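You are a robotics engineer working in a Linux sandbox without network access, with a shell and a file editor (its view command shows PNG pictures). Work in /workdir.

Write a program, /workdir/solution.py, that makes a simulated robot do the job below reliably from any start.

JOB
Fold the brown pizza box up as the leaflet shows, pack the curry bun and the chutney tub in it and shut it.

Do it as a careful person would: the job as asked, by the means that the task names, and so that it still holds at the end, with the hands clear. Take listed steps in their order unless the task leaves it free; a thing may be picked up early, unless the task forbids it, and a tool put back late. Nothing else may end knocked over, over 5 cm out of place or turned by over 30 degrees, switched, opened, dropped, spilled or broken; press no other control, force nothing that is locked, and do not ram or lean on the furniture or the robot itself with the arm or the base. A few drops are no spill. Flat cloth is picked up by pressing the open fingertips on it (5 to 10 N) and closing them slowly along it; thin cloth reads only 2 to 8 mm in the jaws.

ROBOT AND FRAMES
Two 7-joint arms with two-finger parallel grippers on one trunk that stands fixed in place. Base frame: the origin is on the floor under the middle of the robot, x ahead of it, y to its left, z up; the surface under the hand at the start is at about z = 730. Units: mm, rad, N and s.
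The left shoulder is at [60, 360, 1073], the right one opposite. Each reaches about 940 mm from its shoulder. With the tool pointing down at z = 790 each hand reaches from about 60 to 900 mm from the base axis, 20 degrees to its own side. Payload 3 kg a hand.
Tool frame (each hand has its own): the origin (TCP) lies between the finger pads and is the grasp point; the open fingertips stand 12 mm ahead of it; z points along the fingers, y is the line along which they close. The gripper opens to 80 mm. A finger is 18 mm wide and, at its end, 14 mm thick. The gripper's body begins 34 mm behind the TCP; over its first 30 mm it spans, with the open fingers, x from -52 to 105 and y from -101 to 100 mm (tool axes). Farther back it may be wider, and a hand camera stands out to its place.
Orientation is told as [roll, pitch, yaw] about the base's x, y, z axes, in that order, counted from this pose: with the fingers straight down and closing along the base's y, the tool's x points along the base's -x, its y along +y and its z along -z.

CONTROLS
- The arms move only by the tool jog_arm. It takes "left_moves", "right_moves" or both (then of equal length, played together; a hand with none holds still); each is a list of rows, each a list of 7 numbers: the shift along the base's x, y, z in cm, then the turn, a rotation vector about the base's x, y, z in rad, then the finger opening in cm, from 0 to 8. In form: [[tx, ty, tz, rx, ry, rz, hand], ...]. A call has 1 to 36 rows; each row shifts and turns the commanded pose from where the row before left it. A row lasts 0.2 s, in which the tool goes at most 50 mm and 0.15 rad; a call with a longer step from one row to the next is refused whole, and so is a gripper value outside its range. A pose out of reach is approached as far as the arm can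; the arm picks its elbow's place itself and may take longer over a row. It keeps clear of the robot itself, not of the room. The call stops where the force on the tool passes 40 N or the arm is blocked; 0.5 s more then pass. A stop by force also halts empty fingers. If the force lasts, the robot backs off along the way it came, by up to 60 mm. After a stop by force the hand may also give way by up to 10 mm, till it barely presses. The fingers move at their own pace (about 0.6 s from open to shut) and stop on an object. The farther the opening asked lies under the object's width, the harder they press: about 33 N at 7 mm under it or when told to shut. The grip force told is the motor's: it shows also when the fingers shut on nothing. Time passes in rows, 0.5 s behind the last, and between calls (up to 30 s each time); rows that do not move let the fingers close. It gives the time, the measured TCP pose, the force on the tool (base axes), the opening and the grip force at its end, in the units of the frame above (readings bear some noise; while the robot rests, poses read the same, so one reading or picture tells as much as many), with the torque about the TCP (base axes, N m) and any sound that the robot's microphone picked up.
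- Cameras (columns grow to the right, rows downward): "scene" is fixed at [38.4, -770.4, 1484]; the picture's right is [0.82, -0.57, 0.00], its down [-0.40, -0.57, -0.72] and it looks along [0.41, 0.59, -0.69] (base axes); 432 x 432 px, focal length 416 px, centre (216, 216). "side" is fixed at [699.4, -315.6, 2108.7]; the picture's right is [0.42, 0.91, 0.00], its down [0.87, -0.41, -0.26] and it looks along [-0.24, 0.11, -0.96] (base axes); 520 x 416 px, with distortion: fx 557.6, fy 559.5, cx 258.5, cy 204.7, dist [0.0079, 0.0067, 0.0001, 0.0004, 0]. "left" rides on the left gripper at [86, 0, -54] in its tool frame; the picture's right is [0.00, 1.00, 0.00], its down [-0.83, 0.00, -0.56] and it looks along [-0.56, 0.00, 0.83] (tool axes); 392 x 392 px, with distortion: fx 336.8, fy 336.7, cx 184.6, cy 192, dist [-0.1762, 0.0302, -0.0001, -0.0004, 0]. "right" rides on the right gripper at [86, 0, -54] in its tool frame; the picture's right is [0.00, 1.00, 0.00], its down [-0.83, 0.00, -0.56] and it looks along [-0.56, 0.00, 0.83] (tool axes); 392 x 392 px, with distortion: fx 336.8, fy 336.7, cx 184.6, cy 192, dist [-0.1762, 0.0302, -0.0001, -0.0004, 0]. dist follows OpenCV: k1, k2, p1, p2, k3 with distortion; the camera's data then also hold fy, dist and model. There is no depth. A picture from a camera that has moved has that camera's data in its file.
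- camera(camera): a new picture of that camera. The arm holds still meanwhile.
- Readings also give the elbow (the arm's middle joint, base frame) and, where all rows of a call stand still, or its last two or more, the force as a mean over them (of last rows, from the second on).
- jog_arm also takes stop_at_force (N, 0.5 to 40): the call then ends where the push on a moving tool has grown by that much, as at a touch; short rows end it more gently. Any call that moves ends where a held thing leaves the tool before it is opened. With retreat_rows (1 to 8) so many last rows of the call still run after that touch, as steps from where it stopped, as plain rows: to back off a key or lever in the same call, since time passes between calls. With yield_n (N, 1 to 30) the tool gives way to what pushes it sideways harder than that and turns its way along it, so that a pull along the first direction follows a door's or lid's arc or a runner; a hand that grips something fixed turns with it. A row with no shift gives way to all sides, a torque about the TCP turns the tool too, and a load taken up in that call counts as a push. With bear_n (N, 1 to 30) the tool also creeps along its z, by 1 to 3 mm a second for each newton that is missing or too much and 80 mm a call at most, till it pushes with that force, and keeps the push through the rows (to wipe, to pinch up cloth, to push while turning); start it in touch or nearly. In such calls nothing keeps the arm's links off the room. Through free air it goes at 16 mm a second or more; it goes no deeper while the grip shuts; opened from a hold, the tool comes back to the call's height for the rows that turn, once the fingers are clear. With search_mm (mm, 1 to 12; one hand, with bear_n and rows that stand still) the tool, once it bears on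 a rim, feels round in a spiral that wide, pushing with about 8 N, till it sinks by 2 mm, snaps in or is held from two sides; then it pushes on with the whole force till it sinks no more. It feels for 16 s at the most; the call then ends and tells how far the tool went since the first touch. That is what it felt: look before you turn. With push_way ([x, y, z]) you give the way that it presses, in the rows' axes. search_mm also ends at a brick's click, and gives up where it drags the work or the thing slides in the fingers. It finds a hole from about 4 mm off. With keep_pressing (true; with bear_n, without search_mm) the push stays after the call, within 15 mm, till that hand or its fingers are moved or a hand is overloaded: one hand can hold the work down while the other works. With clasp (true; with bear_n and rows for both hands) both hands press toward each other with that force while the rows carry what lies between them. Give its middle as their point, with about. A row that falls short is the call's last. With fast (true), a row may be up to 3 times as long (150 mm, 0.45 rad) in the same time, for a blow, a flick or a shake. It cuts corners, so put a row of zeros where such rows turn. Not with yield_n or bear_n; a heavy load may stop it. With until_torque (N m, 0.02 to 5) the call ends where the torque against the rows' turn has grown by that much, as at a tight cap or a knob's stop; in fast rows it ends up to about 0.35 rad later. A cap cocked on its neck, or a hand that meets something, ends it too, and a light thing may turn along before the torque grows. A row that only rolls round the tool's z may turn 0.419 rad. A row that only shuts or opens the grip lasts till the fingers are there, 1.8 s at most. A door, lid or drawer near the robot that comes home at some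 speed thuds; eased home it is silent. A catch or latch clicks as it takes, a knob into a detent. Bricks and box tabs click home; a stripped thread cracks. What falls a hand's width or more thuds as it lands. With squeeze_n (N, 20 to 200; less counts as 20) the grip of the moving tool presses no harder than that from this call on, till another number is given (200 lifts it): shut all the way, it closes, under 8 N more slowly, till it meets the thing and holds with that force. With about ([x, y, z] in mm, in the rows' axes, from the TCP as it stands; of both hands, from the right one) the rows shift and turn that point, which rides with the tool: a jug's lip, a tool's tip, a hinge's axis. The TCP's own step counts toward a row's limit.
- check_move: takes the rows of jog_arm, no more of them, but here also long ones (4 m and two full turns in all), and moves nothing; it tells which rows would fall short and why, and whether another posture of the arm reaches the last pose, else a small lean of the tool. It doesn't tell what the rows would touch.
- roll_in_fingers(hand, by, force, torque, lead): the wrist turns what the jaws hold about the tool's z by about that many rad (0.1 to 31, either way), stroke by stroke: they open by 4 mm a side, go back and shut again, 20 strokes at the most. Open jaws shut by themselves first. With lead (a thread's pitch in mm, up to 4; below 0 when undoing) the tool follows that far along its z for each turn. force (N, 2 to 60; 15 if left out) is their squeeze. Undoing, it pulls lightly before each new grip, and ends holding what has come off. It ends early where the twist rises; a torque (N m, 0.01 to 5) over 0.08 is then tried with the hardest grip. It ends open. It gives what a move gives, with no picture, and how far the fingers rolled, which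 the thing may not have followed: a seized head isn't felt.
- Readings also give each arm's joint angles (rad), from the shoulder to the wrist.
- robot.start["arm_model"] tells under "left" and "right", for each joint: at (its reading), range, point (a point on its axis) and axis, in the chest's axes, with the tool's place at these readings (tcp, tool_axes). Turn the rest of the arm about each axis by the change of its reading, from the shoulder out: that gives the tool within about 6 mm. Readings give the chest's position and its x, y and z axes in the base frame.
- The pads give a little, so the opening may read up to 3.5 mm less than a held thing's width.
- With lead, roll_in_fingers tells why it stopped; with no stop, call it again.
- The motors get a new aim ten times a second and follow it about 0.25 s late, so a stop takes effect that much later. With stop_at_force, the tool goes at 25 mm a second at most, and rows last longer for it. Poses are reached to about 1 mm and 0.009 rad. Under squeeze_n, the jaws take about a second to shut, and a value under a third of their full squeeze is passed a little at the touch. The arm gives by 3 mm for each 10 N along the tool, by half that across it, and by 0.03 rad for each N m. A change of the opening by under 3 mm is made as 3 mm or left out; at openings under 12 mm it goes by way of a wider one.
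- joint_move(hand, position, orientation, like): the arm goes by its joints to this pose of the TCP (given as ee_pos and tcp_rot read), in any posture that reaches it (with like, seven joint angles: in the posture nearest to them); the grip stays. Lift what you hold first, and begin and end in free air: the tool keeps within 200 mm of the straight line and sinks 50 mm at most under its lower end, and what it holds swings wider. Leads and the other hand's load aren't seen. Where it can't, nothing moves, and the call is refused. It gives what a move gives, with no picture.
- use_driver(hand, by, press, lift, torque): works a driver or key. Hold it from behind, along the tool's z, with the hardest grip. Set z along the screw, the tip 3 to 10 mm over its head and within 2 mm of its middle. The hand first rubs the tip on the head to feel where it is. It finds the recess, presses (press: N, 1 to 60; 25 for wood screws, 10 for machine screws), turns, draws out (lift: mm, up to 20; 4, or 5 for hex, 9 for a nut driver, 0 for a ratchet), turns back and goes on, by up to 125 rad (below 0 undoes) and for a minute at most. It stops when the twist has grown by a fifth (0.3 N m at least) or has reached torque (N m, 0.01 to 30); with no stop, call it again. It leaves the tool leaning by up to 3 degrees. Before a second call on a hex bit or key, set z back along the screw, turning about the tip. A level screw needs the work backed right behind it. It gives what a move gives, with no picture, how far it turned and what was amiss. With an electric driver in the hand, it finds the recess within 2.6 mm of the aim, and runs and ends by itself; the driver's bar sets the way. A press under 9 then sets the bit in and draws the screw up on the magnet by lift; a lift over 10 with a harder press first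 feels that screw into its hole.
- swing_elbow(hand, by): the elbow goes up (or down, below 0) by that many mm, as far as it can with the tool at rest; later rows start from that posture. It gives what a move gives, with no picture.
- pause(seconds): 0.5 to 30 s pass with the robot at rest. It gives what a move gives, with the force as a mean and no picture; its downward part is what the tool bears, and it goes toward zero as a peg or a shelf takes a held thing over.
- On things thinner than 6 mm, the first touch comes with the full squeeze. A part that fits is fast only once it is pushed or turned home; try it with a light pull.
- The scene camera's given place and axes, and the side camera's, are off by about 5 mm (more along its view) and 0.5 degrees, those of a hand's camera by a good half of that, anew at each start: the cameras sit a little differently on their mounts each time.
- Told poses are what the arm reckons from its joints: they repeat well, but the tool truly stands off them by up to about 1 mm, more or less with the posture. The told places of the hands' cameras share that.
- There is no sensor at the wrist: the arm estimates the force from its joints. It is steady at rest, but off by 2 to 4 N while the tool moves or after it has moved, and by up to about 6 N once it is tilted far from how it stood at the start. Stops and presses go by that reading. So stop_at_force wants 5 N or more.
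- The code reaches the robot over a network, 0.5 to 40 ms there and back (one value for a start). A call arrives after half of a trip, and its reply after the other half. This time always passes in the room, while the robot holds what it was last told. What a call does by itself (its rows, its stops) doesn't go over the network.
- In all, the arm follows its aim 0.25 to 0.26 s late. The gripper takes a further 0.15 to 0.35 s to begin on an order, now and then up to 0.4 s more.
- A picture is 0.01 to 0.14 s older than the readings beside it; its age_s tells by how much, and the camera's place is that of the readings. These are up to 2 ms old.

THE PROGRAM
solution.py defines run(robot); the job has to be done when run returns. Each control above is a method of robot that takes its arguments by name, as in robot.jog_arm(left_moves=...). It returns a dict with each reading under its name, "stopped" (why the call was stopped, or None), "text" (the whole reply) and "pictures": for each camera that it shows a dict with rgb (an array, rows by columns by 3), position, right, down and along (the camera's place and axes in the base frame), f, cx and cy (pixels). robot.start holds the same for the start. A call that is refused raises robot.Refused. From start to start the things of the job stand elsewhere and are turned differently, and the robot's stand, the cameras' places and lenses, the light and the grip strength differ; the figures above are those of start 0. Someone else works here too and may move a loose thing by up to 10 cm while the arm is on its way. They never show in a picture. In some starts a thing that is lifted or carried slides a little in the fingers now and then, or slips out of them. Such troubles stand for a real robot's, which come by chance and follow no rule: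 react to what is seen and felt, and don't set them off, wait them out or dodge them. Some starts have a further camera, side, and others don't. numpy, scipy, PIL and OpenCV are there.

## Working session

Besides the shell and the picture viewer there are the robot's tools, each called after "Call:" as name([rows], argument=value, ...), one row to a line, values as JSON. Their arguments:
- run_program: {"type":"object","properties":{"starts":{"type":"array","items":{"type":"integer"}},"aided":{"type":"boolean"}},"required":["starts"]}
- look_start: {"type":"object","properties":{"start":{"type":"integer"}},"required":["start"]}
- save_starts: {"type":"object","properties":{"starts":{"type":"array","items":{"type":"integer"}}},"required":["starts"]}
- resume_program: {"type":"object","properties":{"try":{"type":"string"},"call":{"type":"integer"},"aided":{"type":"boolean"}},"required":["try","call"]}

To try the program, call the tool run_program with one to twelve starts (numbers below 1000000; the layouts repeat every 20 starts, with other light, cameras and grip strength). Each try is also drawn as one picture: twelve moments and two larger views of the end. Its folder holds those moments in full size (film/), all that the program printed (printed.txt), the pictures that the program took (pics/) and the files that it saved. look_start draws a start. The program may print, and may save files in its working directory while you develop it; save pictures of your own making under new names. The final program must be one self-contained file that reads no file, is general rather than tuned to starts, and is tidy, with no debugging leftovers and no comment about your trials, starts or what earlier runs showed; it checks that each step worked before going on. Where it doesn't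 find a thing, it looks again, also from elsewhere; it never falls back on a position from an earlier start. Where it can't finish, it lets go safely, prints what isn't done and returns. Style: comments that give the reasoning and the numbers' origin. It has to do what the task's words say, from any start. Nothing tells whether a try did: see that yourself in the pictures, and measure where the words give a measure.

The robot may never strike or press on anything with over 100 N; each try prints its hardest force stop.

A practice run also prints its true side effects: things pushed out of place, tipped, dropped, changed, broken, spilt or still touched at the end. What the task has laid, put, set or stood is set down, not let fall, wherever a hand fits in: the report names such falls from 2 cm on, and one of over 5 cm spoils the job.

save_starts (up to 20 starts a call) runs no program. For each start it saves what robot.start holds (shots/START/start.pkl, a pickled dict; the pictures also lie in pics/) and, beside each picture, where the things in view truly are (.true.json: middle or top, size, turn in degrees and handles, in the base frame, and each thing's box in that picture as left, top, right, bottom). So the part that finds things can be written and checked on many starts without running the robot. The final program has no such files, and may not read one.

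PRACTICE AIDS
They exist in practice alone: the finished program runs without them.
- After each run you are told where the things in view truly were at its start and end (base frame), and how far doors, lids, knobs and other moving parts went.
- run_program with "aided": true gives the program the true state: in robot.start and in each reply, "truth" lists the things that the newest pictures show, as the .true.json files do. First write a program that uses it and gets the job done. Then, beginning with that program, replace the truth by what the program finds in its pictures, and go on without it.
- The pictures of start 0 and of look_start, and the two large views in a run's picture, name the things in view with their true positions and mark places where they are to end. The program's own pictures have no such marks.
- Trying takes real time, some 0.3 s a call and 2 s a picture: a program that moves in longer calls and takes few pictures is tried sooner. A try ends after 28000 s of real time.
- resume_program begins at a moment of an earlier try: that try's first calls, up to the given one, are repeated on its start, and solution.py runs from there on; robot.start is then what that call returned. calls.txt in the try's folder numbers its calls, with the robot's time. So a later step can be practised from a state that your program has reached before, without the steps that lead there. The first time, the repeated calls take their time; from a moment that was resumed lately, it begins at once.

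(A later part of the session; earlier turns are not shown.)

```bash
cd /workdir; sed -n 361,702p src/e_job.py
```

```text
        self.descend(hand, *edge.finger(out + 8, 8), edge.grip)
        way = [edge.against(angle, 5, under) for angle in (*range(20, top, 10), top) if angle > rest]
        hands.go(hand, edge.finger(out + 5, 2), edge.finger(out - 3, 2), *way, *press, step=6)
        if dwell:
            hands.wait(dwell)
        hands.go(hand, *[edge.against(angle, 5, under) for angle in range(top - 10, 60, -15)],
                 edge.finger(0.8 * depth + 5, 0.75 * depth), edge.finger(0.8 * depth + 5, depth + 30), step=20)

    def fold_side(self, sign):
        edge = Edge(('side', sign), LEFT, (sign * BASE_U, 53), (sign, 0), SIDE_DEEP)
        self.pry(edge, lambda: self.hold(RIGHT, -53), 130)
        self.bend(edge, 128, 10, dwell=20)
        self.look_from(LEFT, 130, {edge.panel: (0, 90)}, u=80 * sign)       # from the middle, 50 degrees look like none
        check(self.box[edge.panel] > 50, 'it does not stay up')

    def fold_ears(self, end, top, dwell=0):
        """The outer finger of the half open hand sweeps each ear round its crease, 36 mm out from it."""
        hands, hand, grip = self.hands, LEFT if end == FRONT else RIGHT, 50
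        if end == FRONT:
            self.hold(RIGHT, -64, force=24)
        else:
            self.hold(LEFT, 64 if self.box['front wall'] else 112, force=18)
        height = 25
        hands.fly(hand, hands.reachable(hand, (0, end * 170, 75)), (0, end * 170, height), tool=ACROSS[hand], grip=grip)
        for sign in (FAR, NEAR):
            slope = 1 / math.tan(math.radians(self.box['side', sign] + 5))

            def roll(angle):
                """Takes the wrist away from the leaflet, or from the shoulder; less so over the other ear."""
                return turn_y(-sign * np.interp(angle, (0, 60), (15, 7)))

            def against(angle, gap=0.0):
                c, s = cos_sin(angle)
                clear = FINGER_THICK / 2 * abs(c) + FINGER_WIDE / 2 * abs(s) + CARD / 2 + gap
                u, v = BASE_U + 30 * slope - 36 * s + clear * c, SIDE_V + 36 * c + clear * s
                finger = vec(sign * u, end * v, height + 22 * slope * s)
                return (finger - roll(angle)[:, 0] * sign * (grip + FINGER_THICK) / 2,
                        roll(angle) @ leaning(hand, min(angle / 8, 14)))

            def beyond(angle, gap):
                u, _, w = against(angle, gap)[0]
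                return (u, end * 170, w), roll(angle) @ ACROSS[hand]

            first = max(self.box['ear', sign, end] - 25, 0)
            hands.go(hand, beyond(first, 14), against(first, 14), step=20)
            hands.go(hand, *map(against, np.linspace(first, top, 11)), step=15)
            if dwell:
                hands.wait(dwell)
            hands.go(hand, *map(against, range(top - 15, 44, -15)), against(45, 10), beyond(45, 10), step=20)
        hands.go(hand, hands.reachable(hand, (0, end * 170, 75)))
        ears = [('ear', sign, end) for sign in (FAR, NEAR)]
        self.believe(self.box.but(dict.fromkeys(ears, 0.63 * (top - 30) + 1.5 * dwell)))
        self.look_from(hand, 130 * end, dict.fromkeys(ears, (0, 110)))
        check(min(self.box[ear] for ear in ears) > 35, 'an ear still stands out')

    def fold_front_wall(self):
        """Lifted by its edge, the strip first gives at the wall top, whose creases are the softer ones."""
        edge = Edge('wall top', LEFT, (12, TOP_V), (0, 1), FRONT_EDGE_V - TOP_V, turn=20)      # between the tabs
        self.pry(edge, lambda: self.hold(RIGHT, -64), 170)
        self.bend(Edge('front wall', LEFT, (0, BASE_V), (0, 1), FRONT_EDGE_V - BASE_V), 110, 15)
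        self.look_from(LEFT, 170, {'front wall': (0, 90)})
        check(self.box['front wall'] > 30, 'it does not stay up')

    def lock_inner_wall(self):
        """The inner wall goes over the ears and down, till its tabs are in their slots."""
        self.release()
        if self.box['front wall'] < 75:
            self.tuck_inner_wall()
            self.seat_tabs()
        elif self.hands.clicks < 2:
            self.straddle_walls()
            self.seat_tabs()
        walls = dict.fromkeys(('front wall', ('side', FAR), ('side', NEAR)), (45, 95))
        self.look_from(RIGHT, -130, walls)
        check(min(self.box[name] for name in walls) > 80, 'the walls spring open')

    def straddle_walls(self):
        self.hands.fly(LEFT, (0, 80, max(self.hands.tip(LEFT)[2], 65)), (0, 80, 60), tool=DOWN, grip=40)
        self.hands.go(LEFT, (0, 80, 7.5), step=5)

    def tuck_inner_wall(self):
        """The rear finger pushes the inner wall over and down. Meanwhile the right hand sets one side after the other
        upright, so that its ear gets between the two walls."""
        hands, grasp = self.hands, (-65, leaning(RIGHT, 15))
        hands.clicks = 0
        self.pinch_side(RIGHT, FAR, *grasp)
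        hands.shift(RIGHT, 0, 0, -7, step=2)
        hands.fly(LEFT, (0, 215, 110), (0, 215, 45), tool=DOWN, grip=30)
        roof = ((169, 50), (149, 62), (129, 72), (114, 76), (103, 71), (95, 64), (90, 57), (87, 52))
        if self.box['wall top'] > 30:       # bent before, it stands lower
            roof = ((160, 30), (140, 38), (128, 44), (118, 52), (99, 53), (87, 52))
        hands.go(LEFT, *[(0, v, w) for v, w in roof], step=6)
        hands.shift(RIGHT, 0, 0, 7, step=3)
        self.unpinch(RIGHT, FAR, *grasp)
        self.pinch_side(RIGHT, NEAR, *grasp)
        self.believe(self.box.but(LOCKED))
        hands.go(LEFT, (0, 83, 45), (0, 81, 38), (0, 80, 30), (0, 80, 7.5), step=3)
        self.unpinch(RIGHT, NEAR, *grasp)
        hands.fly(RIGHT, self.view(RIGHT, -150, 90))

    def seat_tabs(self):
        """With the jaws round the two walls: squeezes them together, which brings the tabs over their slots,
        and draws the inner one down till they catch. A push on the wall's top clicks them home if that did not."""
        hands = self.hands
        for _ in range(self.TRIES + 1):
            hands.go(LEFT, *[(0, 85, 7.5)] * 8, grip=0, squeeze_n=200, step=2)
            check(hands.opening(LEFT) < 13, 'the two walls do not come together')      # three layers are 9 mm
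            hands.jaws(LEFT, 0, squeeze_n=20)       # the layers then slide on each other from about 24 N on
            hands.press(LEFT, 30, lambda: hands.clicks >= 2 or hands.tip(LEFT)[2] < CARD + 2)
            hands.go(LEFT, hands.tip(LEFT), step=3)
            hands.jaws(LEFT, 20, rows=5)
            if self.holds():        # a wall that springs back pushes the jaws open
                continue
            hands.go(LEFT, (0, 85, 65), step=20)
            for u in (0, -45, 45):
                if hands.clicks < 2:
                    hands.fly(LEFT, (u, 88, 56), grip=0)
                    hands.go(LEFT, (u, 88, WALL_TOP - 1), step=2)
                    firm = hands.press(LEFT, 22) > 15 and abs(hands.tip(LEFT)[2] - WALL_TOP) < 3
                    hands.go(LEFT, (u, 88, 65), step=10)
                    check(firm, 'the wall has sprung open')
            if hands.clicks >= 2:
                return
            self.straddle_walls()
        raise Failed('the tabs do not click home')

    def fold_wing(self, sign):
        """A wing has to stand square by itself to pass inside the side: it is pressed nearly flat for a while. Being
        short, it takes a harder push than a side; at its slanted shoulder that push points at the holding hand."""
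        edge = Edge(('wing', sign), LEFT, (sign * WING_U, SHOULDER_V), (sign, 0), SHOULDER_DEEP, SHOULDER_SLANT)
        self.pry(edge, lambda: self.hold(RIGHT, -272, u=-9 * sign, grip=72), -100)      # clear of both wings' sweep
        edge = Edge(edge.panel, LEFT, (sign * WING_U, -174), (sign, 0), WING_DEEP)
        self.bend(edge, 160, 7, dwell=20, press=[edge.finger(-26, up) for up in (9, 7, 5)])
        self.look_from(LEFT, -100, {edge.panel: (0, 110)}, u=75 * sign)
        check(self.box[edge.panel] > 82, 'it springs back too far')

    def fold_flap(self):
        """The flap has to stay about 15 degrees short of square: its spring is what holds the lid shut."""
        self.hands.swing = Hands.HALF_SWING
        self.pry(Edge('flap', RIGHT, (35, FLAP_V), (0, -1), FLAP_DEEP, turn=-20), lambda: self.hold(LEFT, -185), -380)
        self.bend(Edge('flap', RIGHT, (0, FLAP_V), (0, -1), FLAP_DEEP), 145, 8)
        self.release()
        self.look_from(RIGHT, -380, {'flap': (0, 110)}, u=75)
        check(self.box['flap'] > 50, 'it springs back too far')

    def raise_lid(self):
        """The lid is lifted by its far wing till it stays off the table, then pushed upright from behind."""
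        hands = self.hands
        hands.swing = Hands.LEAST_SWING
        self.hold(LEFT, 55, force=16)
        if self.box['back wall'] < 12:
            def by_wing(angle):
                return on_lid(angle, 0, 127, WING_U, 13.5), leaning(RIGHT, 15 - 0.8 * angle)

            tip, tool = by_wing(0)
            hands.fly(RIGHT, tip + (0, -13, 50), tool=tool, grip=30)
            hands.go(RIGHT, tip, step=15)
            hands.jaws(RIGHT, 0, rows=5, squeeze_n=20)
            check(1 < hands.opening(RIGHT) < 8, 'the wing is not between the jaws')
            hands.go(RIGHT, *map(by_wing, (*range(5, 71, 6), *range(64, 21, -7))), step=25)
            hands.jaws(RIGHT, 30)
            hands.shift(RIGHT, *hands.aimed_tool(RIGHT)[:, 2] * -50)
            self.look_from(RIGHT, -300, {'back wall': (0, 45)})
            check(self.box['back wall'] > 12, 'the lid falls back onto the table')

        tool = leaning(RIGHT, 30)

        def behind(angle):
            return on_lid(min(angle, 90), max(angle - 90, 0), 160) - turn_x(30) @ vec(0, FINGER_WIDE / 2, 0)

        first = self.box['back wall'] - 4
        hands.fly(RIGHT, behind(first) + (0, -50, 90), behind(first) + (0, -45, 0), tool=tool, grip=NARROW)
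        hands.go(RIGHT, *map(behind, np.linspace(first, 103, 13)), step=20)
        hands.wait(30)
        hands.go(RIGHT, *map(behind, np.linspace(95, 35, 8)), behind(35) + (0, -40, 0), behind(35) + (0, -40, 60), step=25)
        self.release()
        self.look_from(RIGHT, -320, {'back wall': (0, 80)}, height=200)
        check(self.box['back wall'] > 30, 'the back wall does not stay up')

    # ---- packing

    def search(self, thing):
        """Looks where the thing was last seen, then round there, then all over the left hand's part of the table."""
        hands, last = self.hands, self.last_seen[thing]
        views = [(x, y, 260) for y in (120, 320, -100) for x in (400, 600)]
        if last is not None:
            views = [(*last[:2], 150), (*last[:2], 260)] + views
        hands.set_frame(0, 0, 0)
        for x, y, height in views:
            # Its camera stands 86 mm aside and looks 34 degrees inward: this brings the place between the fingers.
            hands.fly(LEFT, hands.reachable(LEFT, (x, y - 20 + 0.25 * height, height)), tool=ACROSS[LEFT], grip=OPEN)
            place = thing.find(self.picture(LEFT))
            if place is not None:
                return place
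        raise Failed('it is nowhere to be seen')

    def hover(self, thing, place):
        """Comes close over the thing, jaws across it, till a last look finds it still there. Gives its frame."""
        hands = self.hands
        for _ in range(4):
            yaw = (place[3] + 135) % 180 - 135 if thing is BUN else 0      # least turn to how it goes into the box
            hands.set_frame(*place[:2], yaw)
            hands.fly(LEFT, (20, 0, 85), tool=DOWN, grip=72)
            seen = thing.find(self.picture(LEFT))
            if seen is not None and np.linalg.norm(seen[:2] - place[:2]) < 15:
                frame = *seen[:2], yaw + ((seen[3] - yaw + 90) % 180 - 90 if thing is BUN else 0)
                hands.set_frame(*frame)
                self.last_seen[thing] = seen
                return frame
            place = self.search(thing) if seen is None else seen
        raise Failed('it does not lie still')

    def in_tray(self, thing, place):
        """Whether the thing stands on the base, clear of where wings and flap come down."""
        u, v, _ = turn_z(-self.box['yaw']) @ (place[:3] - vec(self.box['x'], self.box['y'], 0))
        extent = np.linalg.norm(turn_z(place[3] - self.box['yaw']) * thing.half_axes, axis=1)
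        return abs(u) + extent[0] < 76 and -84 < v - extent[1] and v + extent[1] < 72 and place[2] < 12

    def take(self, thing):
        """Takes the thing that lies under the hand, and gives the height of its foot."""
        hands = self.hands
        hands.fly(LEFT, (0, 0, 50), tool=DOWN)
        foot = hands.touch_down(LEFT)       # on the board, the table or the card
        check(foot < BOARD + 6, 'a finger meets it from above')
        hands.go(LEFT, (0, 0, foot + 4.5), step=3)
        hands.jaws(LEFT, 56, squeeze_n=20)
        for width in (thing.grip, thing.grip - 3.2):
            hands.jaws(LEFT, width)
            for _ in range(4):      # jaws that take a soft thing for a rigid one press on for a moment, then come back
                hands.wait(1)
                if hands.opening(LEFT) > width - 1:
                    break
            if self.holds(least=0.9):
                return foot
        raise Failed('the jaws close on nothing')

    def holds(self, least=0.6):
        """Empty jaws read under 0.3 N. The reading is noisy, so a low one is taken again."""
        for _ in range(3):
            if self.hands.grip_force(LEFT) > least:
                return True
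            self.hands.wait(0.5)
        return False

    def carry(self, tip, **options):
        """So light a grip may be told as lost when it is not."""
        for _ in range(self.TRIES):
            try:
                self.hands.fly(LEFT, tip, **options)
                break
            except Failed as trouble:
                if LOST not in str(trouble) or not self.holds():
                    raise
        else:
            raise Failed('the hand does not get there with it')
        check(self.holds(), 'it has slipped out of the jaws')

    def bring(self, frame, spot, tool, over_foot):
        """Lifts what the hand holds well over the walls and sets its foot down on the spot."""
        height = WALL_TOP + 20 + over_foot
        self.carry((*self.hands.tip(LEFT)[:2], height), step=10)
        self.hands.set_frame(*frame)
        self.carry((*spot[:2], height), tool=tool, step=20)
        self.carry(vec(*spot) + (0, 0, over_foot + 5), step=10)
        self.carry(vec(*spot) + (0, 0, over_foot), step=2)

    def pack(self, thing):
        """The bun goes lengthwise into the near half, the tub beside it: both stay clear of wings and flap."""
        hands = self.hands
        u, tool = (-24, ACROSS[LEFT]) if thing is BUN else (40, DOWN)
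        place = self.search(thing)
        if self.in_tray(thing, place):
            return
        source = self.hover(thing, place)
        foot = self.take(thing)
        over_foot = hands.tip(LEFT)[2] - foot
        try:
            self.bring(self.box.place, (u, -5, CARD), tool, over_foot)
        except Failed:
            if self.holds():
                self.bring(source, (0, 0, foot), DOWN, over_foot)
            raise
        hands.jaws(LEFT, 62, rows=4)
        hands.go(LEFT, (u, -5, 90), step=20)
        hands.fly(LEFT, self.view(LEFT, 30, 150), grip=OPEN)
        picture = self.picture(LEFT)
        self.fit(self.box, [picture, self.picture(RIGHT)])
        place = self.last_seen[thing] = thing.find(picture)
        check(place is not None and self.in_tray(thing, place), 'it does not lie inside the tray')

    # ---- shutting

    def shut(self):
        """The front finger of the open right hand brings the lid over, while the left fingertips keep the tray from
        sliding. It stays over the lid till that is seen to stay down: a lid that springs open again is hard to shut."""
        hands = self.hands
        back_wall, first = self.box['back wall'], self.box['back wall'] + self.box['lid'] - 7

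        def pushing(angle):
            """angle counts back wall and lid together. The finger backs toward the crease to make room."""
            wall = min(back_wall + angle - first - 7, 90)
            along, lean = np.interp(angle, (110, 145, 160), (160, 87, 76)), np.interp(angle, (130, 160), (30, 20))
            corner = OPEN / 2 + FINGER_THICK * (180 - angle > lean)
            return on_lid(wall, angle - wall, along) - turn_x(lean) @ vec(0, corner, 0), turn_x(lean) @ DOWN

        hands.fly(LEFT, ((0, 170, 130), DOWN), ((0, 170, 130), ACROSS[RIGHT]),
                  ((0, 125, 70), turn_x(-60) @ ACROSS[RIGHT]), grip=NARROW)
        hands.go(LEFT, (0, 96, 45), step=8)
        tip, tool = pushing(first)
        hands.fly(RIGHT, tip + (0, -50, 70), tip + (0, -25, 0), tool=tool, grip=OPEN)
        hands.go(RIGHT, *map(pushing, np.linspace(first, 150, 20)), step=15, stop_at_force=20)
        hands.fly(RIGHT, pushing(160), step=3, stop_at_force=12)        # a wing that lands on a side stops it
        hands.go(LEFT, (0, 122, 45), step=10)
        for _ in range(self.TRIES):
            try:
                self.tuck_flap(pushing)
            except Failed as trouble:
                print(f'The lid does not go down: {trouble}')
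            hands.fly(RIGHT, pushing(160), step=5)
            hands.fly(LEFT, (0, 135, hands.tip(LEFT)[2]), (0, 150, 130), step=20)
            self.believe(self.box.but({'back wall': 89, 'lid': 91, 'flap': 88}))
            self.look((LEFT, RIGHT), {'lid': (64, 96)})
            if self.box['back wall'] + self.box['lid'] > 172:
                hands.fly(RIGHT, (0, -110, 150), step=20)
                return
        raise Failed('the lid does not stay down')

    def tuck_flap(self, pushing):
        """With the lid 12 degrees short of level the flap's edge is 6 to 10 mm over the front wall. The left fingertips,
        whose upper corner stands 8 mm higher than their middle, bend it in from there till it is behind the wall."""
        hands = self.hands
        hands.fly(LEFT, (0, 122, 62), step=20)
        for angle in (164, 168):
            hands.fly(RIGHT, pushing(angle), step=3, stop_at_force=12)
        hands.go(LEFT, (0, 100, 61), (0, 83, 57.5), step=3)
        hands.go(RIGHT, pushing(172), step=1, stop_at_force=12)
        hands.go(LEFT, (0, 125, 59), step=5)
        hands.go(RIGHT, pushing(180), step=1, stop_at_force=20)


def run(robot):
    Job(robot).work()
```

```bash
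cd /workdir; cat lg; cat sm; cat mk; ./sm 094 | head -80
```

```text
#!/bin/bash
# lg run [pattern]: the log without picture lines and without the resting other hand
d=/workdir/runs/$1; [ -d $d ] || d=$(ls -d /workdir/runs/$1* | tail -1); grep -v " cam " $d/log.txt | grep -E "${2:-.}" | cut -c1-${3:-200}; grep -A12 Traceback $d/printed.txt; true
#!/bin/bash
# sm run [regex]: one short line a step
for d in $(ls -d /workdir/runs/$1*); do echo "--- $(basename $d)"; /workdir/lg $(basename $d) "^==|@@|!!|STOP|SHORT|REFUSED|click|thud${2:+|$2}" 400 | sed -E 's/stopped in //; s/the force on the tool passed its limit at/F/; s/\(the readings.*//; s/ [LR]\([-0-9. ]+\) F\([-0-9 ]+\)//g; s/short by.*//; s/ elbows.*//; s/ g80.[0-9]\/[0-9.]+N//; s/hand out of reach, approached as far as the arm can//; s/ 73[12] / /g; s/\/0>/>/g' | cut -c1-${3:-100} | tr '\n' ';' | sed 's/;==/\n==/g'; echo; done
#!/usr/bin/env python3
"""mk final | mk [trust=1] [until=word] [tries=n] [run=057_start4 after=word] [extra=file]"""
import sys, glob, pickle, base64, os
os.chdir('/workdir')
src = ''.join(open(f).read() for f in sorted(glob.glob('src/*.py')))
if sys.argv[1:] != ['final']:
    o = dict(a.split('=') for a in sys.argv[1:])
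    src += open('dev/wrap.py').read() + f"TRUST = {o.get('trust', 0)}; UNTIL = {o.get('until', '').replace('_', ' ')!r}; TRIES = {o.get('tries', 0)}\n"
    if 'run' in o:
        d = sorted(glob.glob(f"runs/{o['run']}*"))[0]; f, = glob.glob(f"{d}/state_*{o['after']}*.pkl"); b = open(f, 'rb').read()
        print('resume', d[5:], 'call', pickle.loads(b)['n'])
        src += f'STATE = _pickle.loads(_b64.b64decode({base64.b64encode(b)!r}))\n'
    else: src += 'STATE = None\n'
    src += open('dev/devjob.py').read()
    if 'extra' in o: src += open(o['extra']).read()
open('solution.py', 'w').write(src); compile(src, 'solution.py', 'exec')
--- 094_start32
== find the blank t=0
== draw the blank clear of the board t=22
== fold the near side up t=22
== move the blank to free room t=109
== fold the far side up t=131
== fold the back ears in t=187
== fold the front ears in t=218
== fold the front wall up t=245
== lock the inner wall t=288;[186] press g9.1/20.7N | heard: click, click
== set the back ears t=345
== bring the lid within reach t=395
== fold the near wing t=416
== fold the far wing t=486
== fold the flap t=557
== raise back wall and lid t=599
== pack the curry bun t=670;[364] touch_down STOP row 18 (left hand): the force on the tool changed by as much as was asked; the;[367] take g45.6/2.6N bun<391 135 757 112> STOP row 3 (left hand): the held thing left the tool; the;!! pack the curry bun Failed('it has slipped out of the jaws');[398] touch_down STOP row 17 (left hand): the force on the tool changed by as much as was asked; the;[401] take g45.8/3.0N STOP row 3 (left hand): the held thing left the tool; the commanded pose is no
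== pack the chutney tub t=756;[419] touch_down STOP row 18 (left hand): the force on the tool changed by as much as was asked; the
== shut the box t=791;[444] tuck_flap STOP row 5 (right hand): the force on the tool changed by as much as was asked; the ;
--- 094_start36
== find the blank t=0
== draw the blank clear of the board t=20
== fold the near side up t=20
== move the blank to free room t=91
== fold the far side up t=114
== fold the back ears in t=182
== fold the front ears in t=211
== fold the front wall up t=238;[140] drag_up g79.8/0.9N tub<450 81 756 -53> board<487 146 736 -54> STOP row 8 (left hand): F 40 N ;!! fold the front wall up Failed('row 8 (left hand): F 40 N ;[158] drag_up tub<453 78 756 -56> board<487 146 736 -54> STOP row 8 (left hand): F 40 N ;!! fold the front wall up Failed('row 8 (left hand): F 40 N ;[176] drag_up tub<455 79 756 -61> board<487 146 736 -54> STOP row 7 (left hand): F 40 N ;!! fold the front wall up Failed('row 7 (left hand): F 40 N ;
--- 094_start43
== find the blank t=0
== draw the blank clear of the board t=20
== fold the near side up t=20
== move the blank to free room t=96
== fold the far side up t=118
== fold the back ears in t=170
== fold the front ears in t=200
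== fold the front wall up t=227;[131] descend STOP row 7 (left hand): F 40 N ;!! fold the front wall up Failed('row 7 (left hand): F 40 N ;[149] drag_up bun<355 110 754 148/16> tub<410 121 756 88> board<444 198 736 143> STOP row 9 (left ha;!! fold the front wall up Failed('row 9 (left hand): F 40 N ;[165] descend STOP row 7 (left hand): F 40 N ;!! fold the front wall up Failed('row 7 (left hand): F 40 N ;
--- 094_start44
== find the blank t=0
== draw the blank clear of the board t=21
== fold the near side up t=21
== move the blank to free room t=80
== fold the far side up t=101
== fold the back ears in t=168
== fold the front ears in t=198
== fold the front wall up t=228
== lock the inner wall t=269;[173] press g9.2/20.6N wt=80 iw=101 | heard: click, click
== set the back ears t=325
== bring the lid within reach t=370
== fold the near wing t=392
== fold the far wing t=446
== fold the flap t=504
== raise back wall and lid t=544
== pack the curry bun t=615;[322] touch_down STOP row 18 (left hand): the force on the tool changed by as much as was asked; the;[325] take g47.5/1.2N STOP row 3 (left hand): the held thing left the tool; the commanded pose is no
== pack the chutney tub t=642;[341] touch_down STOP row 18 (left hand): the force on the tool changed by as much as was asked; the
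== shut the box t=675;[377] tuck_flap STOP row 6 (right hand): the force on the tool changed by as much as was asked; the ;[386] tuck_flap STOP row 6 (right hand): the force on the tool changed by as much as was asked; the ;!! shut the box Failed('the lid does not stay down');[410] shut Lbe=94 Rbe=94 bw=64 lid=63 box<437 -79 0> bun<414 -85 748 -180> tub<478 -86 747 142> STOP;!! shut the box Failed("row 14 (right hand): the force on the tool changed by as much as was asked; ;[430] shut Lbe=98 Rbe=98 bw=64 lid=64 box<437 -77 0> bun<414 -83 748 179> tub<478 -84 747 142> STOP ;!! shut the box Failed("row 14 (right hand): the force on the tool changed by as much as was asked; ;
--- 094_start45
== find the blank t=0
== draw the blank clear of the board t=20
== fold the near side up t=35
== move the blank to free room t=93
== fold the far side up t=116
== fold the back ears in t=169
== fold the front ears in t=199
== fold the front wall up t=225
== lock the inner wall t=266;[177] press g9.4/22.4N wt=80 iw=101 | heard: click, click
== set the back ears t=324
== bring the lid within reach t=371
== fold the near wing t=393
== fold the far wing t=449
== fold the flap t=506
== raise back wall and lid t=546
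== pack the curry bun t=622;[333] touch_down STOP row 17 (left hand): the force on the tool changed by as much as was asked; the;[341] carry g39.6/8.4N bun<384 -115 748 179> STOP row 3 (left hand): the held thing left the tool; t
== pack the chutney tub t=652;[353] touch_down STOP row 17 (left hand): the force on the tool changed by as much as was asked; the
== shut the box t=683;[378] tuck_flap STOP row 5 (right hand): the force on the tool changed by as much as was asked; the ;
--- 094_start47
== find the blank t=0
== draw the blank clear of the board t=20
== fold the near side up t=20
== move the blank to free room t=78
```

```bash
cd /workdir; sed -n '/def shut/,$p' tmp/src_bak6/e_job.py; ls runs | tail -30
```

```text
    def shut(self):
        """The front finger of the open right hand brings the lid over. The left fingertips first keep the tray
        from sliding, then bend the flap in behind the front wall."""
        hands = self.hands
        back_wall, first = self.box['back wall'], self.box['back wall'] + self.box['lid'] - 7

        def pushing(angle):
            """angle counts back wall and lid together. The finger backs toward the crease to make room."""
            wall = min(back_wall + angle - first - 7, 90)
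            along, lean = np.interp(angle, (110, 145, 160), (160, 87, 76)), np.interp(angle, (130, 160), (30, 20))
            corner = OPEN / 2 + FINGER_THICK * (180 - angle > lean)
            return on_lid(wall, angle - wall, along) - turn_x(lean) @ vec(0, corner, 0), turn_x(lean) @ DOWN

        hands.fly(LEFT, ((0, 170, 130), DOWN), ((0, 170, 130), ACROSS[RIGHT]), ((0, 125, 70), turn_x(-60) @ ACROSS[RIGHT]),
                  grip=NARROW)
        hands.go(LEFT, (0, 96, 45), step=8)
        tip, tool = pushing(first)
        hands.fly(RIGHT, tip + (0, -50, 70), tip + (0, -25, 0), tool=tool, grip=OPEN)
        hands.go(RIGHT, *map(pushing, np.linspace(first, 150, 20)), step=15)
        hands.go(RIGHT, *map(pushing, (160, 166)), step=3, stop_at_force=12)        # a wing that lands on a side stops it
        hands.go(LEFT, (0, 112, 45), (0, 112, 56.5), (0, 95, 56.5), step=8)
        hands.go(LEFT, (0, 83, 56.5), step=2)
        hands.go(RIGHT, pushing(172), step=1)
        hands.go(LEFT, (0, 125, 58), step=5)
        hands.go(RIGHT, pushing(180), step=1, stop_at_force=20)
        hands.shift(RIGHT, 0, -4, 15, step=5)
        hands.fly(RIGHT, (0, -110, 130), step=20)
        hands.fly(LEFT, ((0, 170, 130), ACROSS[RIGHT]), ((0, 170, 150), DOWN))
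        self.believe(self.box.but({'back wall': 89, 'lid': 91, 'flap': 88}))
        hands.fly_together({LEFT: self.view(LEFT, 200, 110), RIGHT: self.view(RIGHT, -200, 110)})
        pictures = [self.picture(LEFT), self.picture(RIGHT)]
        self.fit(sweep(self.box, pictures, [self.lid_choice()]), pictures, {'lid': (0, 96)})
        check(self.box['lid'] > 86, 'the lid does not stay down')


def run(robot):
    Job(robot).work()
090_start12
090_start16
091_start26
092_start21
092_start22
092_start23
092_start25
092_start27
092_start28
092_start29
092_start31
092_start34
092_start37
092_start40
092_start58
093_start12
093_start16
093_start7
094_start32
094_start36
094_start43
094_start44
094_start45
094_start47
094_start50
094_start51
094_start53
094_start55
094_start59
094_start78
```

```bash
cd /workdir; for s in 32 44 55; do echo "--- $s"; ./lg 094_start$s . 330 | sed -n '/== shut/,$p' | head -24; done
```

```text
--- 32
== shut the box t=791 elbows [array([ 106.,  168., 1333.]), array([  42., -451., 1386.])]
[433] shut L(-0.3 125.3 69.6) F(1 -2 -1)
[434] shut L(-0.7 95.6 45.5) F(-0 0 -0)
[435] shut R(-1.0 -330.8 91.4) F(-0 4 2)
[436] shut R(0.1 -64.6 88.6) F(-2 2 1) bw=91 lid=46
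[437] shut R(-0.2 -69.2 66.0) F(-1 1 4) lid=58
[438] shut R(-0.1 -58.1 58.4) F(1 0 3) lid=68
[439] shut L(-1.1 121.5 45.9) F(0 -1 -2) box<445 -78 731 0/0>
[440] tuck_flap L(-0.9 122.3 62.3) F(1 1 -0)
[441] tuck_flap R(0.0 -55.9 52.8) F(-2 0 5) lid=73 bun<422 -82 748 -2/0>
[442] tuck_flap R(0.2 -55.5 47.5) F(-2 2 3) lid=77
[443] tuck_flap L(1.2 86.8 58.3) F(2 9 3) Rbe=93 bw=86 lid=82 fl=81 box<446 -82 731 0/0> bun<422 -87 748 -2/0> tub<484 -91 747 111/0>
[444] tuck_flap R(0.2 -57.2 48.2) F(-0 -1 2) STOP stopped in row 5 (right hand): the force on the tool changed by as much as was asked; the commanded pose now l
[445] shut R(-0.4 -56.8 58.4) F(-1 -0 -1) Lbe=93 lid=76 fl=94 box<445 -81 733 0/1> bun<422 -85 749 -2/1> tub<484 -89 749 111/1>
[446] shut L(0.1 148.6 130.5) F(1 1 -2) fl=69 box<445 -80 731 0/0> tub<484 -89 747 111/0>
    fit 0.80 0.8s err(2.5 0.3 -0.4) Lbe 100/93 Rbe 101/93 lid 72/74 fl 86/69
[449] tuck_flap L(0.4 122.2 61.4) F(1 0 -0)
[450] tuck_flap R(0.4 -56.9 53.5) F(-1 0 5) bw=89
[451] tuck_flap R(0.5 -55.1 48.4) F(0 2 3)
[452] tuck_flap L(0.2 84.0 58.4) F(1 2 -1) lid=80 fl=98
[453] tuck_flap R(-0.2 -56.2 43.6) F(0 -4 6) lid=85 fl=90
[454] tuck_flap L(-0.1 125.2 60.2) F(1 -2 -3) box<445 -76 731 0/0> bun<422 -81 748 -2/0> tub<484 -86 747 111/0>
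[455] tuck_flap R(-0.7 -53.2 33.1) F(2 1 7) Lbe=90 Rbe=90 lid=92 fl=87
[456] shut R(-0.3 -57.3 57.1) F(-1 3 -1)
--- 44
== shut the box t=675 elbows [array([ 272.,  314., 1317.]), array([  42., -435., 1390.])]
[355] shut L(-0.2 125.0 70.5) F(-0 -0 -1)
[356] shut L(0.2 95.9 45.0) F(-0 -0 -1)
[357] shut R(-1.1 -330.2 90.3) F(-0 -1 1)
[358] shut R(-0.9 -65.5 89.6) F(-1 -2 2) bw=91 lid=46 box<436 -92 731 0/0> bun<413 -97 748 -180/0> tub<477 -98 747 142/0>
[359] shut R(-0.8 -69.6 66.8) F(0 -1 3) lid=58
[360] shut R(-0.4 -57.9 58.8) F(0 -3 1) lid=68
[361] shut L(-0.7 122.4 44.9) F(1 -1 -2)
[362] tuck_flap L(-0.6 122.4 62.1) F(-1 -2 -4)
[363] tuck_flap R(0.7 -56.7 53.4) F(1 -2 2) lid=73
[364] tuck_flap R(-0.0 -54.6 47.0) F(-1 -2 1) lid=78
[365] tuck_flap L(1.5 87.2 59.5) F(-2 9 4) Lbe=89 Rbe=89 bw=86 lid=82 fl=77 box<437 -94 731 0/0> bun<414 -99 748 -180/0> tub<478 -100 747 142/0>
[366] tuck_flap L(1.5 87.1 59.5) F(-2 8 3) R(-0.1 -57.1 47.3) F(-3 -10 12)
[367] tuck_flap L(0.9 125.0 59.1) F(1 -3 -2) bw=91 fl=67
[368] tuck_flap R(0.1 -54.1 36.3) F(-1 -3 13) lid=86 fl=38
[369] shut R(-0.4 -57.8 58.0) F(1 -1 0) bw=87 lid=74 fl=55
[370] shut L(0.6 150.2 130.2) F(-0 -4 -2)
    fit 0.76 0.7s err(-1.5 2.4 0.4) Rbe 105/90 lid 72/74 fl 87/55
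[373] tuck_flap L(0.1 121.8 62.3) F(-1 1 -2)
[374] tuck_flap R(0.5 -57.0 53.4) F(-0 -2 0) bw=90 box<437 -92 731 0/0> tub<478 -98 747 142/0>
[375] tuck_flap R(-0.3 -55.5 47.9) F(1 -3 1) lid=78 bun<414 -96 748 -180/0>
[376] tuck_flap L(0.3 87.1 57.8) F(-0 8 1) fw=90 bw=86 lid=82 fl=78 tub<478 -96 747 142/0>
[377] tuck_flap R(-0.1 -57.2 47.9) F(0 -5 2) STOP stopped in row 6 (right hand): the force on the tool changed by as much as was asked; the commanded pose now l
[378] shut R(-0.3 -56.4 57.3) F(-0 -4 -2) lid=79 fl=92 box<437 -90 736 0/3> bun<414 -95 752 -180/3> tub<478 -95 752 142/3>
--- 55
== shut the box t=734 elbows [array([  99.,  190., 1349.]), array([  23., -445., 1386.])]
[405] shut L(0.2 124.7 70.9) F(-2 -3 -3)
[406] shut L(0.5 96.8 44.2) F(-2 -1 -2)
[407] shut R(0.2 -329.5 92.4) F(2 -1 -0)
[408] shut R(0.0 -68.7 76.3) F(3 -1 1) bw=91 lid=52 box<413 -71 731 1/0> bun<390 -75 748 3/0> tub<454 -76 747 103/0>
[409] shut R(0.1 -68.8 66.9) F(2 -1 2) lid=58
[410] shut R(-0.1 -58.3 58.4) F(0 -2 1) lid=68
[411] shut L(-0.3 122.7 44.4) F(0 -1 -3) tub<454 -74 747 103/0>
[412] tuck_flap L(-1.0 122.6 61.6) F(-0 -2 -4)
[413] tuck_flap R(-0.8 -55.9 53.5) F(3 -1 1) lid=72
[414] tuck_flap R(0.4 -55.1 48.3) F(-0 0 2) lid=77
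[415] tuck_flap L(1.5 86.7 57.6) F(-0 6 -3) Lbe=95 bw=87 lid=81 fl=82 box<413 -74 731 2/0> bun<389 -78 748 3/0> tub<454 -78 747 103/0>
[416] tuck_flap R(0.1 -57.0 48.5) F(2 -3 1) STOP stopped in row 6 (right hand): the force on the tool changed by as much as was asked; the commanded pose now l
[417] shut R(0.2 -56.8 57.6) F(2 -2 -3) Rbe=94 lid=77 fl=93 box<412 -73 734 2/1> bun<389 -77 750 3/1> tub<454 -77 750 103/1>
[418] shut L(0.0 148.9 129.5) F(1 -2 -4) lid=75 fl=72 box<412 -72 731 2/0> bun<389 -76 748 3/0> tub<454 -76 747 103/0>
    fit 0.71 0.9s err(-3.4 2.7 -0.2) Rbe 110/94 lid 69/75 fl 87/72
[421] tuck_flap L(-0.0 122.4 61.4) F(-2 -0 -3)
[422] tuck_flap R(0.0 -56.8 53.8) F(4 -2 1) bw=90 tub<452 -75 747 103/0>
[423] tuck_flap R(-0.1 -54.7 47.8) F(1 -1 2) lid=78 box<411 -69 731 2/0> bun<388 -73 748 3/0> tub<452 -73 747 103/0>
[424] tuck_flap L(0.3 86.9 59.7) F(-1 8 1) Lbe=92 bw=86 lid=82 fl=77
[425] tuck_flap R(0.6 -57.0 47.6) F(1 -4 2) Rbe=90 STOP stopped in row 5 (right hand): the force on the tool changed by as much as was asked; the commanded pose now l
[426] shut R(-0.0 -56.1 57.7) F(2 -1 -3) Lbe=90 lid=79 fl=92 box<410 -69 736 2/3> bun<387 -72 752 3/3> tub<452 -73 752 103/3>
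[427] shut L(0.3 149.1 129.4) F(-1 -1 -5) lid=75 fl=72 box<410 -66 731 2/0> bun<387 -71 748 3/0> tub<452 -71 747 103/0>
    fit 0.71 0.9s err(-3.4 1.7 0.1) Rbe 110/90 lid 69/75 fl 88/72
```

```bash
cd /workdir; for s in 21 22 23 25 27 28 29 31 34 37 40 58; do echo "--- $s"; ./lg 092_start$s . 130 | sed -n '/== shut/,$p' | sed -n 5,12p | sed -E 's/ (bun|tub|box)<[^>]*>?//g'; done
```

```text
--- 21
[412] shut R(0.2 -64.1 89.5) F(-2 -4 1) bw=91 lid=46
[413] shut R(0.1 -69.2 66.9) F(-1 -1 0) lid=58
[414] shut R(-0.2 -55.2 51.5) F(2 -1 2) lid=74
[415] shut L(0.6 95.5 55.8) F(-1 -0 -0) fl=84
[416] shut L(-0.4 84.1 55.9) F(-1 1 -2) fl=106
[417] shut R(-0.0 -55.0 44.3) F(2 -5 1) Lbe=93 Rbe=93 bw=87 lid=84 fl=103
[418] shut L(0.6 125.5 57.6) F(-1 -1 -2) fl=90
[419] shut R(0.3 -52.9 33.0) F(0 -4 5) Lbe=90 Rbe=90 lid=92 fl=87
--- 22
[417] shut R(0.2 -68.4 75.9) F(1 -0 3) bw=91 lid=52
[418] shut R(0.1 -68.5 66.4) F(1 0 2) lid=59
[419] shut R(0.2 -55.6 50.8) F(1 1 3) lid=74
[420] shut L(-0.7 94.9 56.2) F(-1 2 2) fl=84
[421] shut L(-0.7 83.7 56.3) F(-3 4 1) bw=88 lid=78 fl=102
[422] shut R(0.6 -55.0 45.1) F(0 -5 7) lid=81 fl=105
[423] shut L(-0.6 125.2 58.1) F(-2 0 1) fl=94
[424] shut R(-0.0 -52.7 33.4) F(1 0 6) lid=90 fl=89
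--- 23
--- 25
--- 27
[345] shut R(-0.2 -69.7 76.5) F(0 -1 2) bw=91 lid=51
[346] shut R(0.2 -69.9 68.0) F(1 -2 2) lid=57
[347] shut R(-0.7 -55.8 52.5) F(-0 -1 3) lid=73
[348] shut L(-0.3 95.7 55.5) F(1 3 -1) fl=78
[349] shut L(0.1 83.9 55.8) F(2 3 -2) R(-0.2 -57.0 55.3) F(-1 -3 9) lid=70 fl=98
[350] shut R(0.2 -55.9 53.4) F(-6 -8 27)
[351] shut L(0.5 125.6 58.2) F(0 -1 -1) lid=80 fl=52
[352] shut R(0.0 -53.3 35.9) F(-3 -1 9) lid=86 fl=39
--- 28
[430] shut R(0.1 -69.2 75.2) F(1 -2 1) bw=91 lid=52
[431] shut R(-0.3 -69.5 66.4) F(3 -2 2) lid=58
[432] shut R(-0.4 -55.4 51.3) F(1 -2 3) lid=74
[433] shut L(-0.2 95.3 57.1) F(1 2 1) fl=85
[434] shut L(-0.1 83.9 56.6) F(-0 3 1) fl=107
[435] shut R(-0.1 -54.5 44.4) F(2 -4 4) Lbe=91 Rbe=91 bw=86 lid=84 fl=104
[436] shut L(0.2 125.6 58.9) F(0 1 2) fl=90
[437] shut R(-0.0 -53.8 33.0) F(2 -1 7) lid=92 fl=87
--- 29
[412] shut R(-0.2 -64.6 88.4) F(0 -2 1) bw=91 lid=46
[413] shut R(0.3 -69.4 65.5) F(-1 -3 1) lid=59
[414] shut R(-0.5 -55.2 50.5) F(0 -2 1) lid=75
[415] shut L(-1.1 95.2 55.6) F(-1 1 2) fl=83
[416] shut L(-1.6 83.9 55.5) F(0 3 2) bw=88 lid=78 fl=100
[417] shut R(0.6 -55.2 44.2) F(0 -7 5) lid=83
[418] shut L(-2.0 125.5 57.9) F(0 -3 1) fl=92
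[419] shut R(0.2 -53.0 32.5) F(1 -3 5) lid=91 fl=89
--- 31
--- 34
[380] shut R(0.4 -69.1 75.3) F(-2 -1 2) bw=91 lid=52
[381] shut R(0.5 -69.2 66.8) F(-1 -0 1) lid=58
[382] shut R(0.3 -55.8 50.9) F(-0 -0 1) lid=74
[383] shut L(-0.5 95.3 56.4) F(-1 1 4) fl=83
[384] shut L(-0.6 83.6 56.6) F(0 3 2) bw=88 lid=78 fl=99
[385] shut R(0.9 -56.0 44.2) F(-1 -5 3) g80.0/1.1N lid=84 fl=97
[386] shut L(-0.8 125.2 58.2) F(-0 -0 2) Rbe=95 fl=91
[387] shut R(0.4 -53.0 32.9) F(-1 -0 3) Lbe=92 Rbe=92 lid=92 fl=88
--- 37
[463] shut R(0.8 -65.4 89.8) F(1 -3 3) bw=91 lid=45
[464] shut R(1.0 -70.1 66.9) F(-1 -1 4) lid=57
[465] shut R(1.0 -56.3 51.6) F(0 -2 4) lid=74
[466] shut L(-0.2 95.2 56.8) F(2 -3 -1) fl=84
[467] shut L(-0.1 83.5 56.3) F(2 -1 -1) bw=87 lid=78 fl=102
[468] shut R(1.7 -55.6 44.5) F(0 -5 5) Lbe=93 Rbe=93 lid=84 fl=99
[469] shut L(0.1 125.3 58.4) F(1 -4 -1) fl=90
[470] shut R(1.1 -53.8 33.3) F(0 0 6) Lbe=90 Rbe=90 lid=92 fl=87
--- 40
[450] shut R(1.8 -65.3 88.9) F(-2 1 2) bw=91 lid=46
[451] shut R(1.4 -69.8 66.0) F(-2 0 2) lid=58
[452] shut R(2.3 -55.7 50.9) F(-1 1 2) lid=74
[453] shut L(-0.6 95.5 56.5) F(0 2 -0) fl=83
[454] shut L(-0.4 83.2 56.9) F(0 2 0) Rbe=96 bw=87 lid=80 fl=99
[455] shut R(1.7 -55.8 43.6) F(-1 -2 4) Lbe=90 Rbe=91 lid=85 fl=94
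[456] shut L(-0.7 125.0 58.0) F(1 0 1) fl=90
[457] shut R(1.6 -53.7 32.6) F(-3 2 6) lid=92 fl=87
--- 58
```

```bash
cd /workdir; cat dev/wrap.py dev/devjob.py; cat dev/ed.py
```

```text
# ---- development harness (never part of the final program)
import pickle as _pickle, base64 as _b64, traceback as _tb, time as _time
np.set_printoptions(precision=1, suppress=True, linewidth=200)
_LOG = open('log.txt', 'w', buffering=1)
def log(*a): print(*a, file=_LOG)
_SHORT = {'left side':'Ls','right side':'Rs','left front ear':'Lfe','right front ear':'Rfe','left back ear':'Lbe','right back ear':'Rbe','front wall':'fw','wall top':'wt','inner wall':'iw','back wall':'bw','lid':'lid','left lid wing':'Lw','right lid wing':'Rw','lid flap':'fl'}
class Spy:
    """Passes calls on, and logs each with the truth if there is any."""
    def __init__(s, robot, n=0):
        s._r = robot; s.start = robot.start; s.Refused = robot.Refused; s.n = n; s.seen = {}; s.hands = None; s.shots = []; s.truth = {}; s.t0 = _time.time(); s.low = -540
    def __getattr__(s, name):
        def call(**kw):
            import sys
            s.n += 1
            f = sys._getframe(1); who = []
            while f:
                n = f.f_code.co_name
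                if not n.startswith(('_', '<')) and n not in ('go', 'fly', 'shift', 'jaws', 'fly_together', 'run', 'call'): who.append(n)
                f = f.f_back
            try: r = getattr(s._r, name)(**kw)
            except Exception as e:
                log(f'[{s.n}] {name} REFUSED {e}'); raise
            s.note(name, kw, r, who[0] if who else '')
            return r
        return call
    def note(s, name, kw, r, who):
        out = f'[{s.n}] {who}'
        H = s.hands
        if name == 'camera':
            s.shots.append({'n': s.n, 'cam': kw['camera'], 'pic': r['pictures'][kw['camera']], 'truth': r.get('truth'), 'reading': {k: v for k, v in H.reading.items() if k not in ('pictures', 'truth', 'text', 'arm_model')}})
            out += ' cam ' + kw['camera']
        elif H is not None and 'left_ee_pos' in r:
            old = H.reading; H.reading = r
            for h in (LEFT, RIGHT):
                if h + '_moves' in kw or kw.get('hand') == h or np.linalg.norm(H.force(h)) > 9:
                    out += ' %s(%.1f %.1f %.1f) F(%.0f %.0f %.0f)' % (h[0].upper(), *H.tip(h), *H.force(h))
                    if r[h + '_grip_force'] > 0.8 and r[h + '_opening'] > 1: out += ' g%.1f/%.1fN' % (r[h + '_opening'], r[h + '_grip_force'])
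            H.reading = old
        if 'right_elbow' in r and r['right_elbow'][1] < s.low - 15: s.low = r['right_elbow'][1]; out += ' ELBOW %.0f' % s.low
        if r.get('truth'): s.truth.update({t['name']: t for t in r['truth']})
        for k, v in _SHORT.items():
            t = s.truth.get('brown pizza box ' + k)
            if t and abs(t['now'] - s.seen.get(v, 0)) > 2.2: s.seen[v] = t['now']; out += f" {v}={t['now']:.0f}"
        for k, v in (('brown pizza box', 'box'), ('curry bun', 'bun'), ('chutney tub', 'tub'), ('serving board', 'board'), ('pizza box leaflet', 'leaf')):
            t = s.truth.get(k)
            if t:
                now = np.array(t['centre'] + [(t['yaw'] + (360 if v == 'box' else 180)) % 360 - 180, t['tilt']])
                if v not in s.seen or np.abs(now - s.seen[v]).max() > 1.5: s.seen[v] = now; out += ' %s<%.0f %.0f %.0f %.0f/%.0f>' % (v, *now)
        if r.get('stopped'): out += ' STOP ' + r['stopped'][:110]
        for k in r:
            if 'out of reach' in k: out += ' SHORT ' + r[k][:110]
        for l in r.get('text', '').split('\n'):
            if l and not l.startswith(('left', 'right', 'chest', 'time', 'stop')) and name != 'camera': out += ' | ' + l[:80]
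        log(out)
    def dump(s):
        for d in s.shots: d['pic'] = dict(d['pic']); d['pic']['rgb'] = cv2.imencode('.png', np.asarray(d['pic']['rgb']))[1].tobytes()
        _pickle.dump(s.shots, open('shots.pkl', 'wb'))
        log('real time %.0f s' % (_time.time() - s.t0))


_TN = {'left side':('side',1),'right side':('side',-1),'left front ear':('ear',1,1),'right front ear':('ear',-1,1),'left back ear':('ear',1,-1),'right back ear':('ear',-1,-1),'front wall':'front wall','wall top':'wall top','inner wall':'inner wall','back wall':'back wall','lid':'lid','left lid wing':('wing',1),'right lid wing':('wing',-1),'lid flap':'flap'}
_SN = {v: _SHORT[k] for k, v in _TN.items()}
_fit_box = fit_box
def fit_box(*a, **k):
    r = _fit_box(*a, **k); DevJob.share = r[1]; return r
class DevJob(Job):
    def true_box(s):
        T = s.robot.truth; b = T.get('brown pizza box')
        if b: return Box({'x': b['centre'][0], 'y': b['centre'][1], 'yaw': (b['yaw'] + 360) % 360 - 180., **{v: float(T['brown pizza box ' + k]['now']) for k, v in _TN.items() if 'brown pizza box ' + k in T}})
    def fit(s, box, pictures, changed=None):
        changed = changed or {}; t0 = _time.process_time(); err = None
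        s.robot.fits.append({'n': s.robot.n, 'count': len(pictures), 'box': dict(box.values), 'changed': changed, 'cams': {h: (c.gains, c.offset.copy()) for h, c in s.cameras.items()}})
        try: Job.fit(s, box, pictures, changed)
        except Failed as e: err = e
        s.report(changed, t0)
        if TRUST and s.true_box():
            T = s.true_box(); s.believe(T.but({k: 0.0 for k in PANELS if abs(T[k]) < 2.5 and not box[k]}))
        elif err: raise err
    def report(s, changed=(), t0=None):
        T = s.true_box(); out = '    fit %.2f' % DevJob.share + (' %.1fs' % (_time.process_time() - t0) if t0 else '')
        if T:
            d = s.box.place - T.place; out += ' err(%.1f %.1f %.1f)' % (*(turn_z(-T['yaw'])[:2, :2] @ d[:2]), d[2])
            out += ''.join(' %s %.0f/%.0f' % (_SN[k], s.box[k], T[k]) for k in _SN if k in changed or abs(s.box[k] - T[k]) > 6)
        else: out += ' at(%.1f %.1f %.1f)' % tuple(s.box.place) + ''.join(' %s %.0f' % (_SN[k], s.box[k]) for k in changed)
        log(out)
    def survey(s):
        Job.survey(s); s.report(); log('    spot', s.free_spot((170, 215), 9999), s.free_spot((152, 137), 775), 'edge', s.room[1], {t.name: p for t, p in s.last_seen.items()}, [c.offset * [1, 1, 1, 57, 57, 57] for c in s.cameras.values()])
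    def attempt(s, name, step):
        if s.skip:
            s.skip = name != STATE['name']; return True
        if s.stop: return False
        log('==', name, 't=%.0f' % s.hands.reading['time'], 'elbows', [np.array(s.hands.reading[h + '_elbow']).round() for h in (LEFT, RIGHT)])
        def logged():
            try: step()
            except Exception as e: log('!!', name, repr(e)[:300]); raise
        ok = Job.attempt(s, name, logged)
        st = {'name': name, 'n': s.robot.n, 'box': s.box.values, 'held': s.held, 'seen': {t.name: p for t, p in s.last_seen.items()}, 'cams': {h: c.__dict__ for h, c in s.cameras.items()},
              'hands': {k: v for k, v in s.hands.__dict__.items() if k not in ('robot', 'reading')}, 'reading': {k: v for k, v in s.hands.reading.items() if k not in ('pictures', 'truth', 'arm_model')}, 'spy': s.robot.seen,
              'extra': {k: v for k, v in s.__dict__.items() if k not in ('robot', 'hands', 'cameras', 'box', 'held', 'last_seen', 'skip', 'stop')}}
        _pickle.dump(st, open('state_%s.pkl' % name.replace(' ', '_'), 'wb'))
        s.stop = bool(UNTIL and UNTIL in name)
        return ok
def run(robot):
    global STATE
    if robot.start['time'] < 1: STATE = None
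    spy = Spy(robot); job = DevJob(spy); spy.hands = job.hands; job.skip = bool(STATE); job.stop = False; spy.fits = []
    if TRIES: job.TRIES = TRIES
    if STATE:
        spy.n = STATE['n']; spy.seen = STATE['spy']; job.box = Box(STATE['box']); job.held = STATE['held']; job.last_seen = {t: STATE['seen'][t.name] for t in (BUN, TUB)}
        job.hands.__dict__.update(STATE["hands"]); job.hands.reading = STATE['reading']; job.__dict__.update(STATE['extra'])
        for h, c in STATE['cams'].items(): job.cameras[h].__dict__.update(c)
    try: job.work()
    except Exception: log(_tb.format_exc()); raise
    finally:
        spy.dump(); _pickle.dump(spy.fits, open('fits.pkl', 'wb'))
def edit(f, *pairs):
    f = '/workdir/' + f; s = open(f).read()
    for a, b in (pairs[0] if isinstance(pairs[0], list) else pairs):
        assert s.count(a) == 1, (s.count(a), a)
        s = s.replace(a, b)
    open(f, 'w').write(s)
def between(f, a, b, new):
    """replaces from the start of a up to the start of b"""
    f = '/workdir/' + f; s = open(f).read(); assert s.count(a) == 1, (s.count(a), a)
    i = s.index(a); j = s.index(b, i + 1); open(f, 'w').write(s[:i] + new + s[j:])
```

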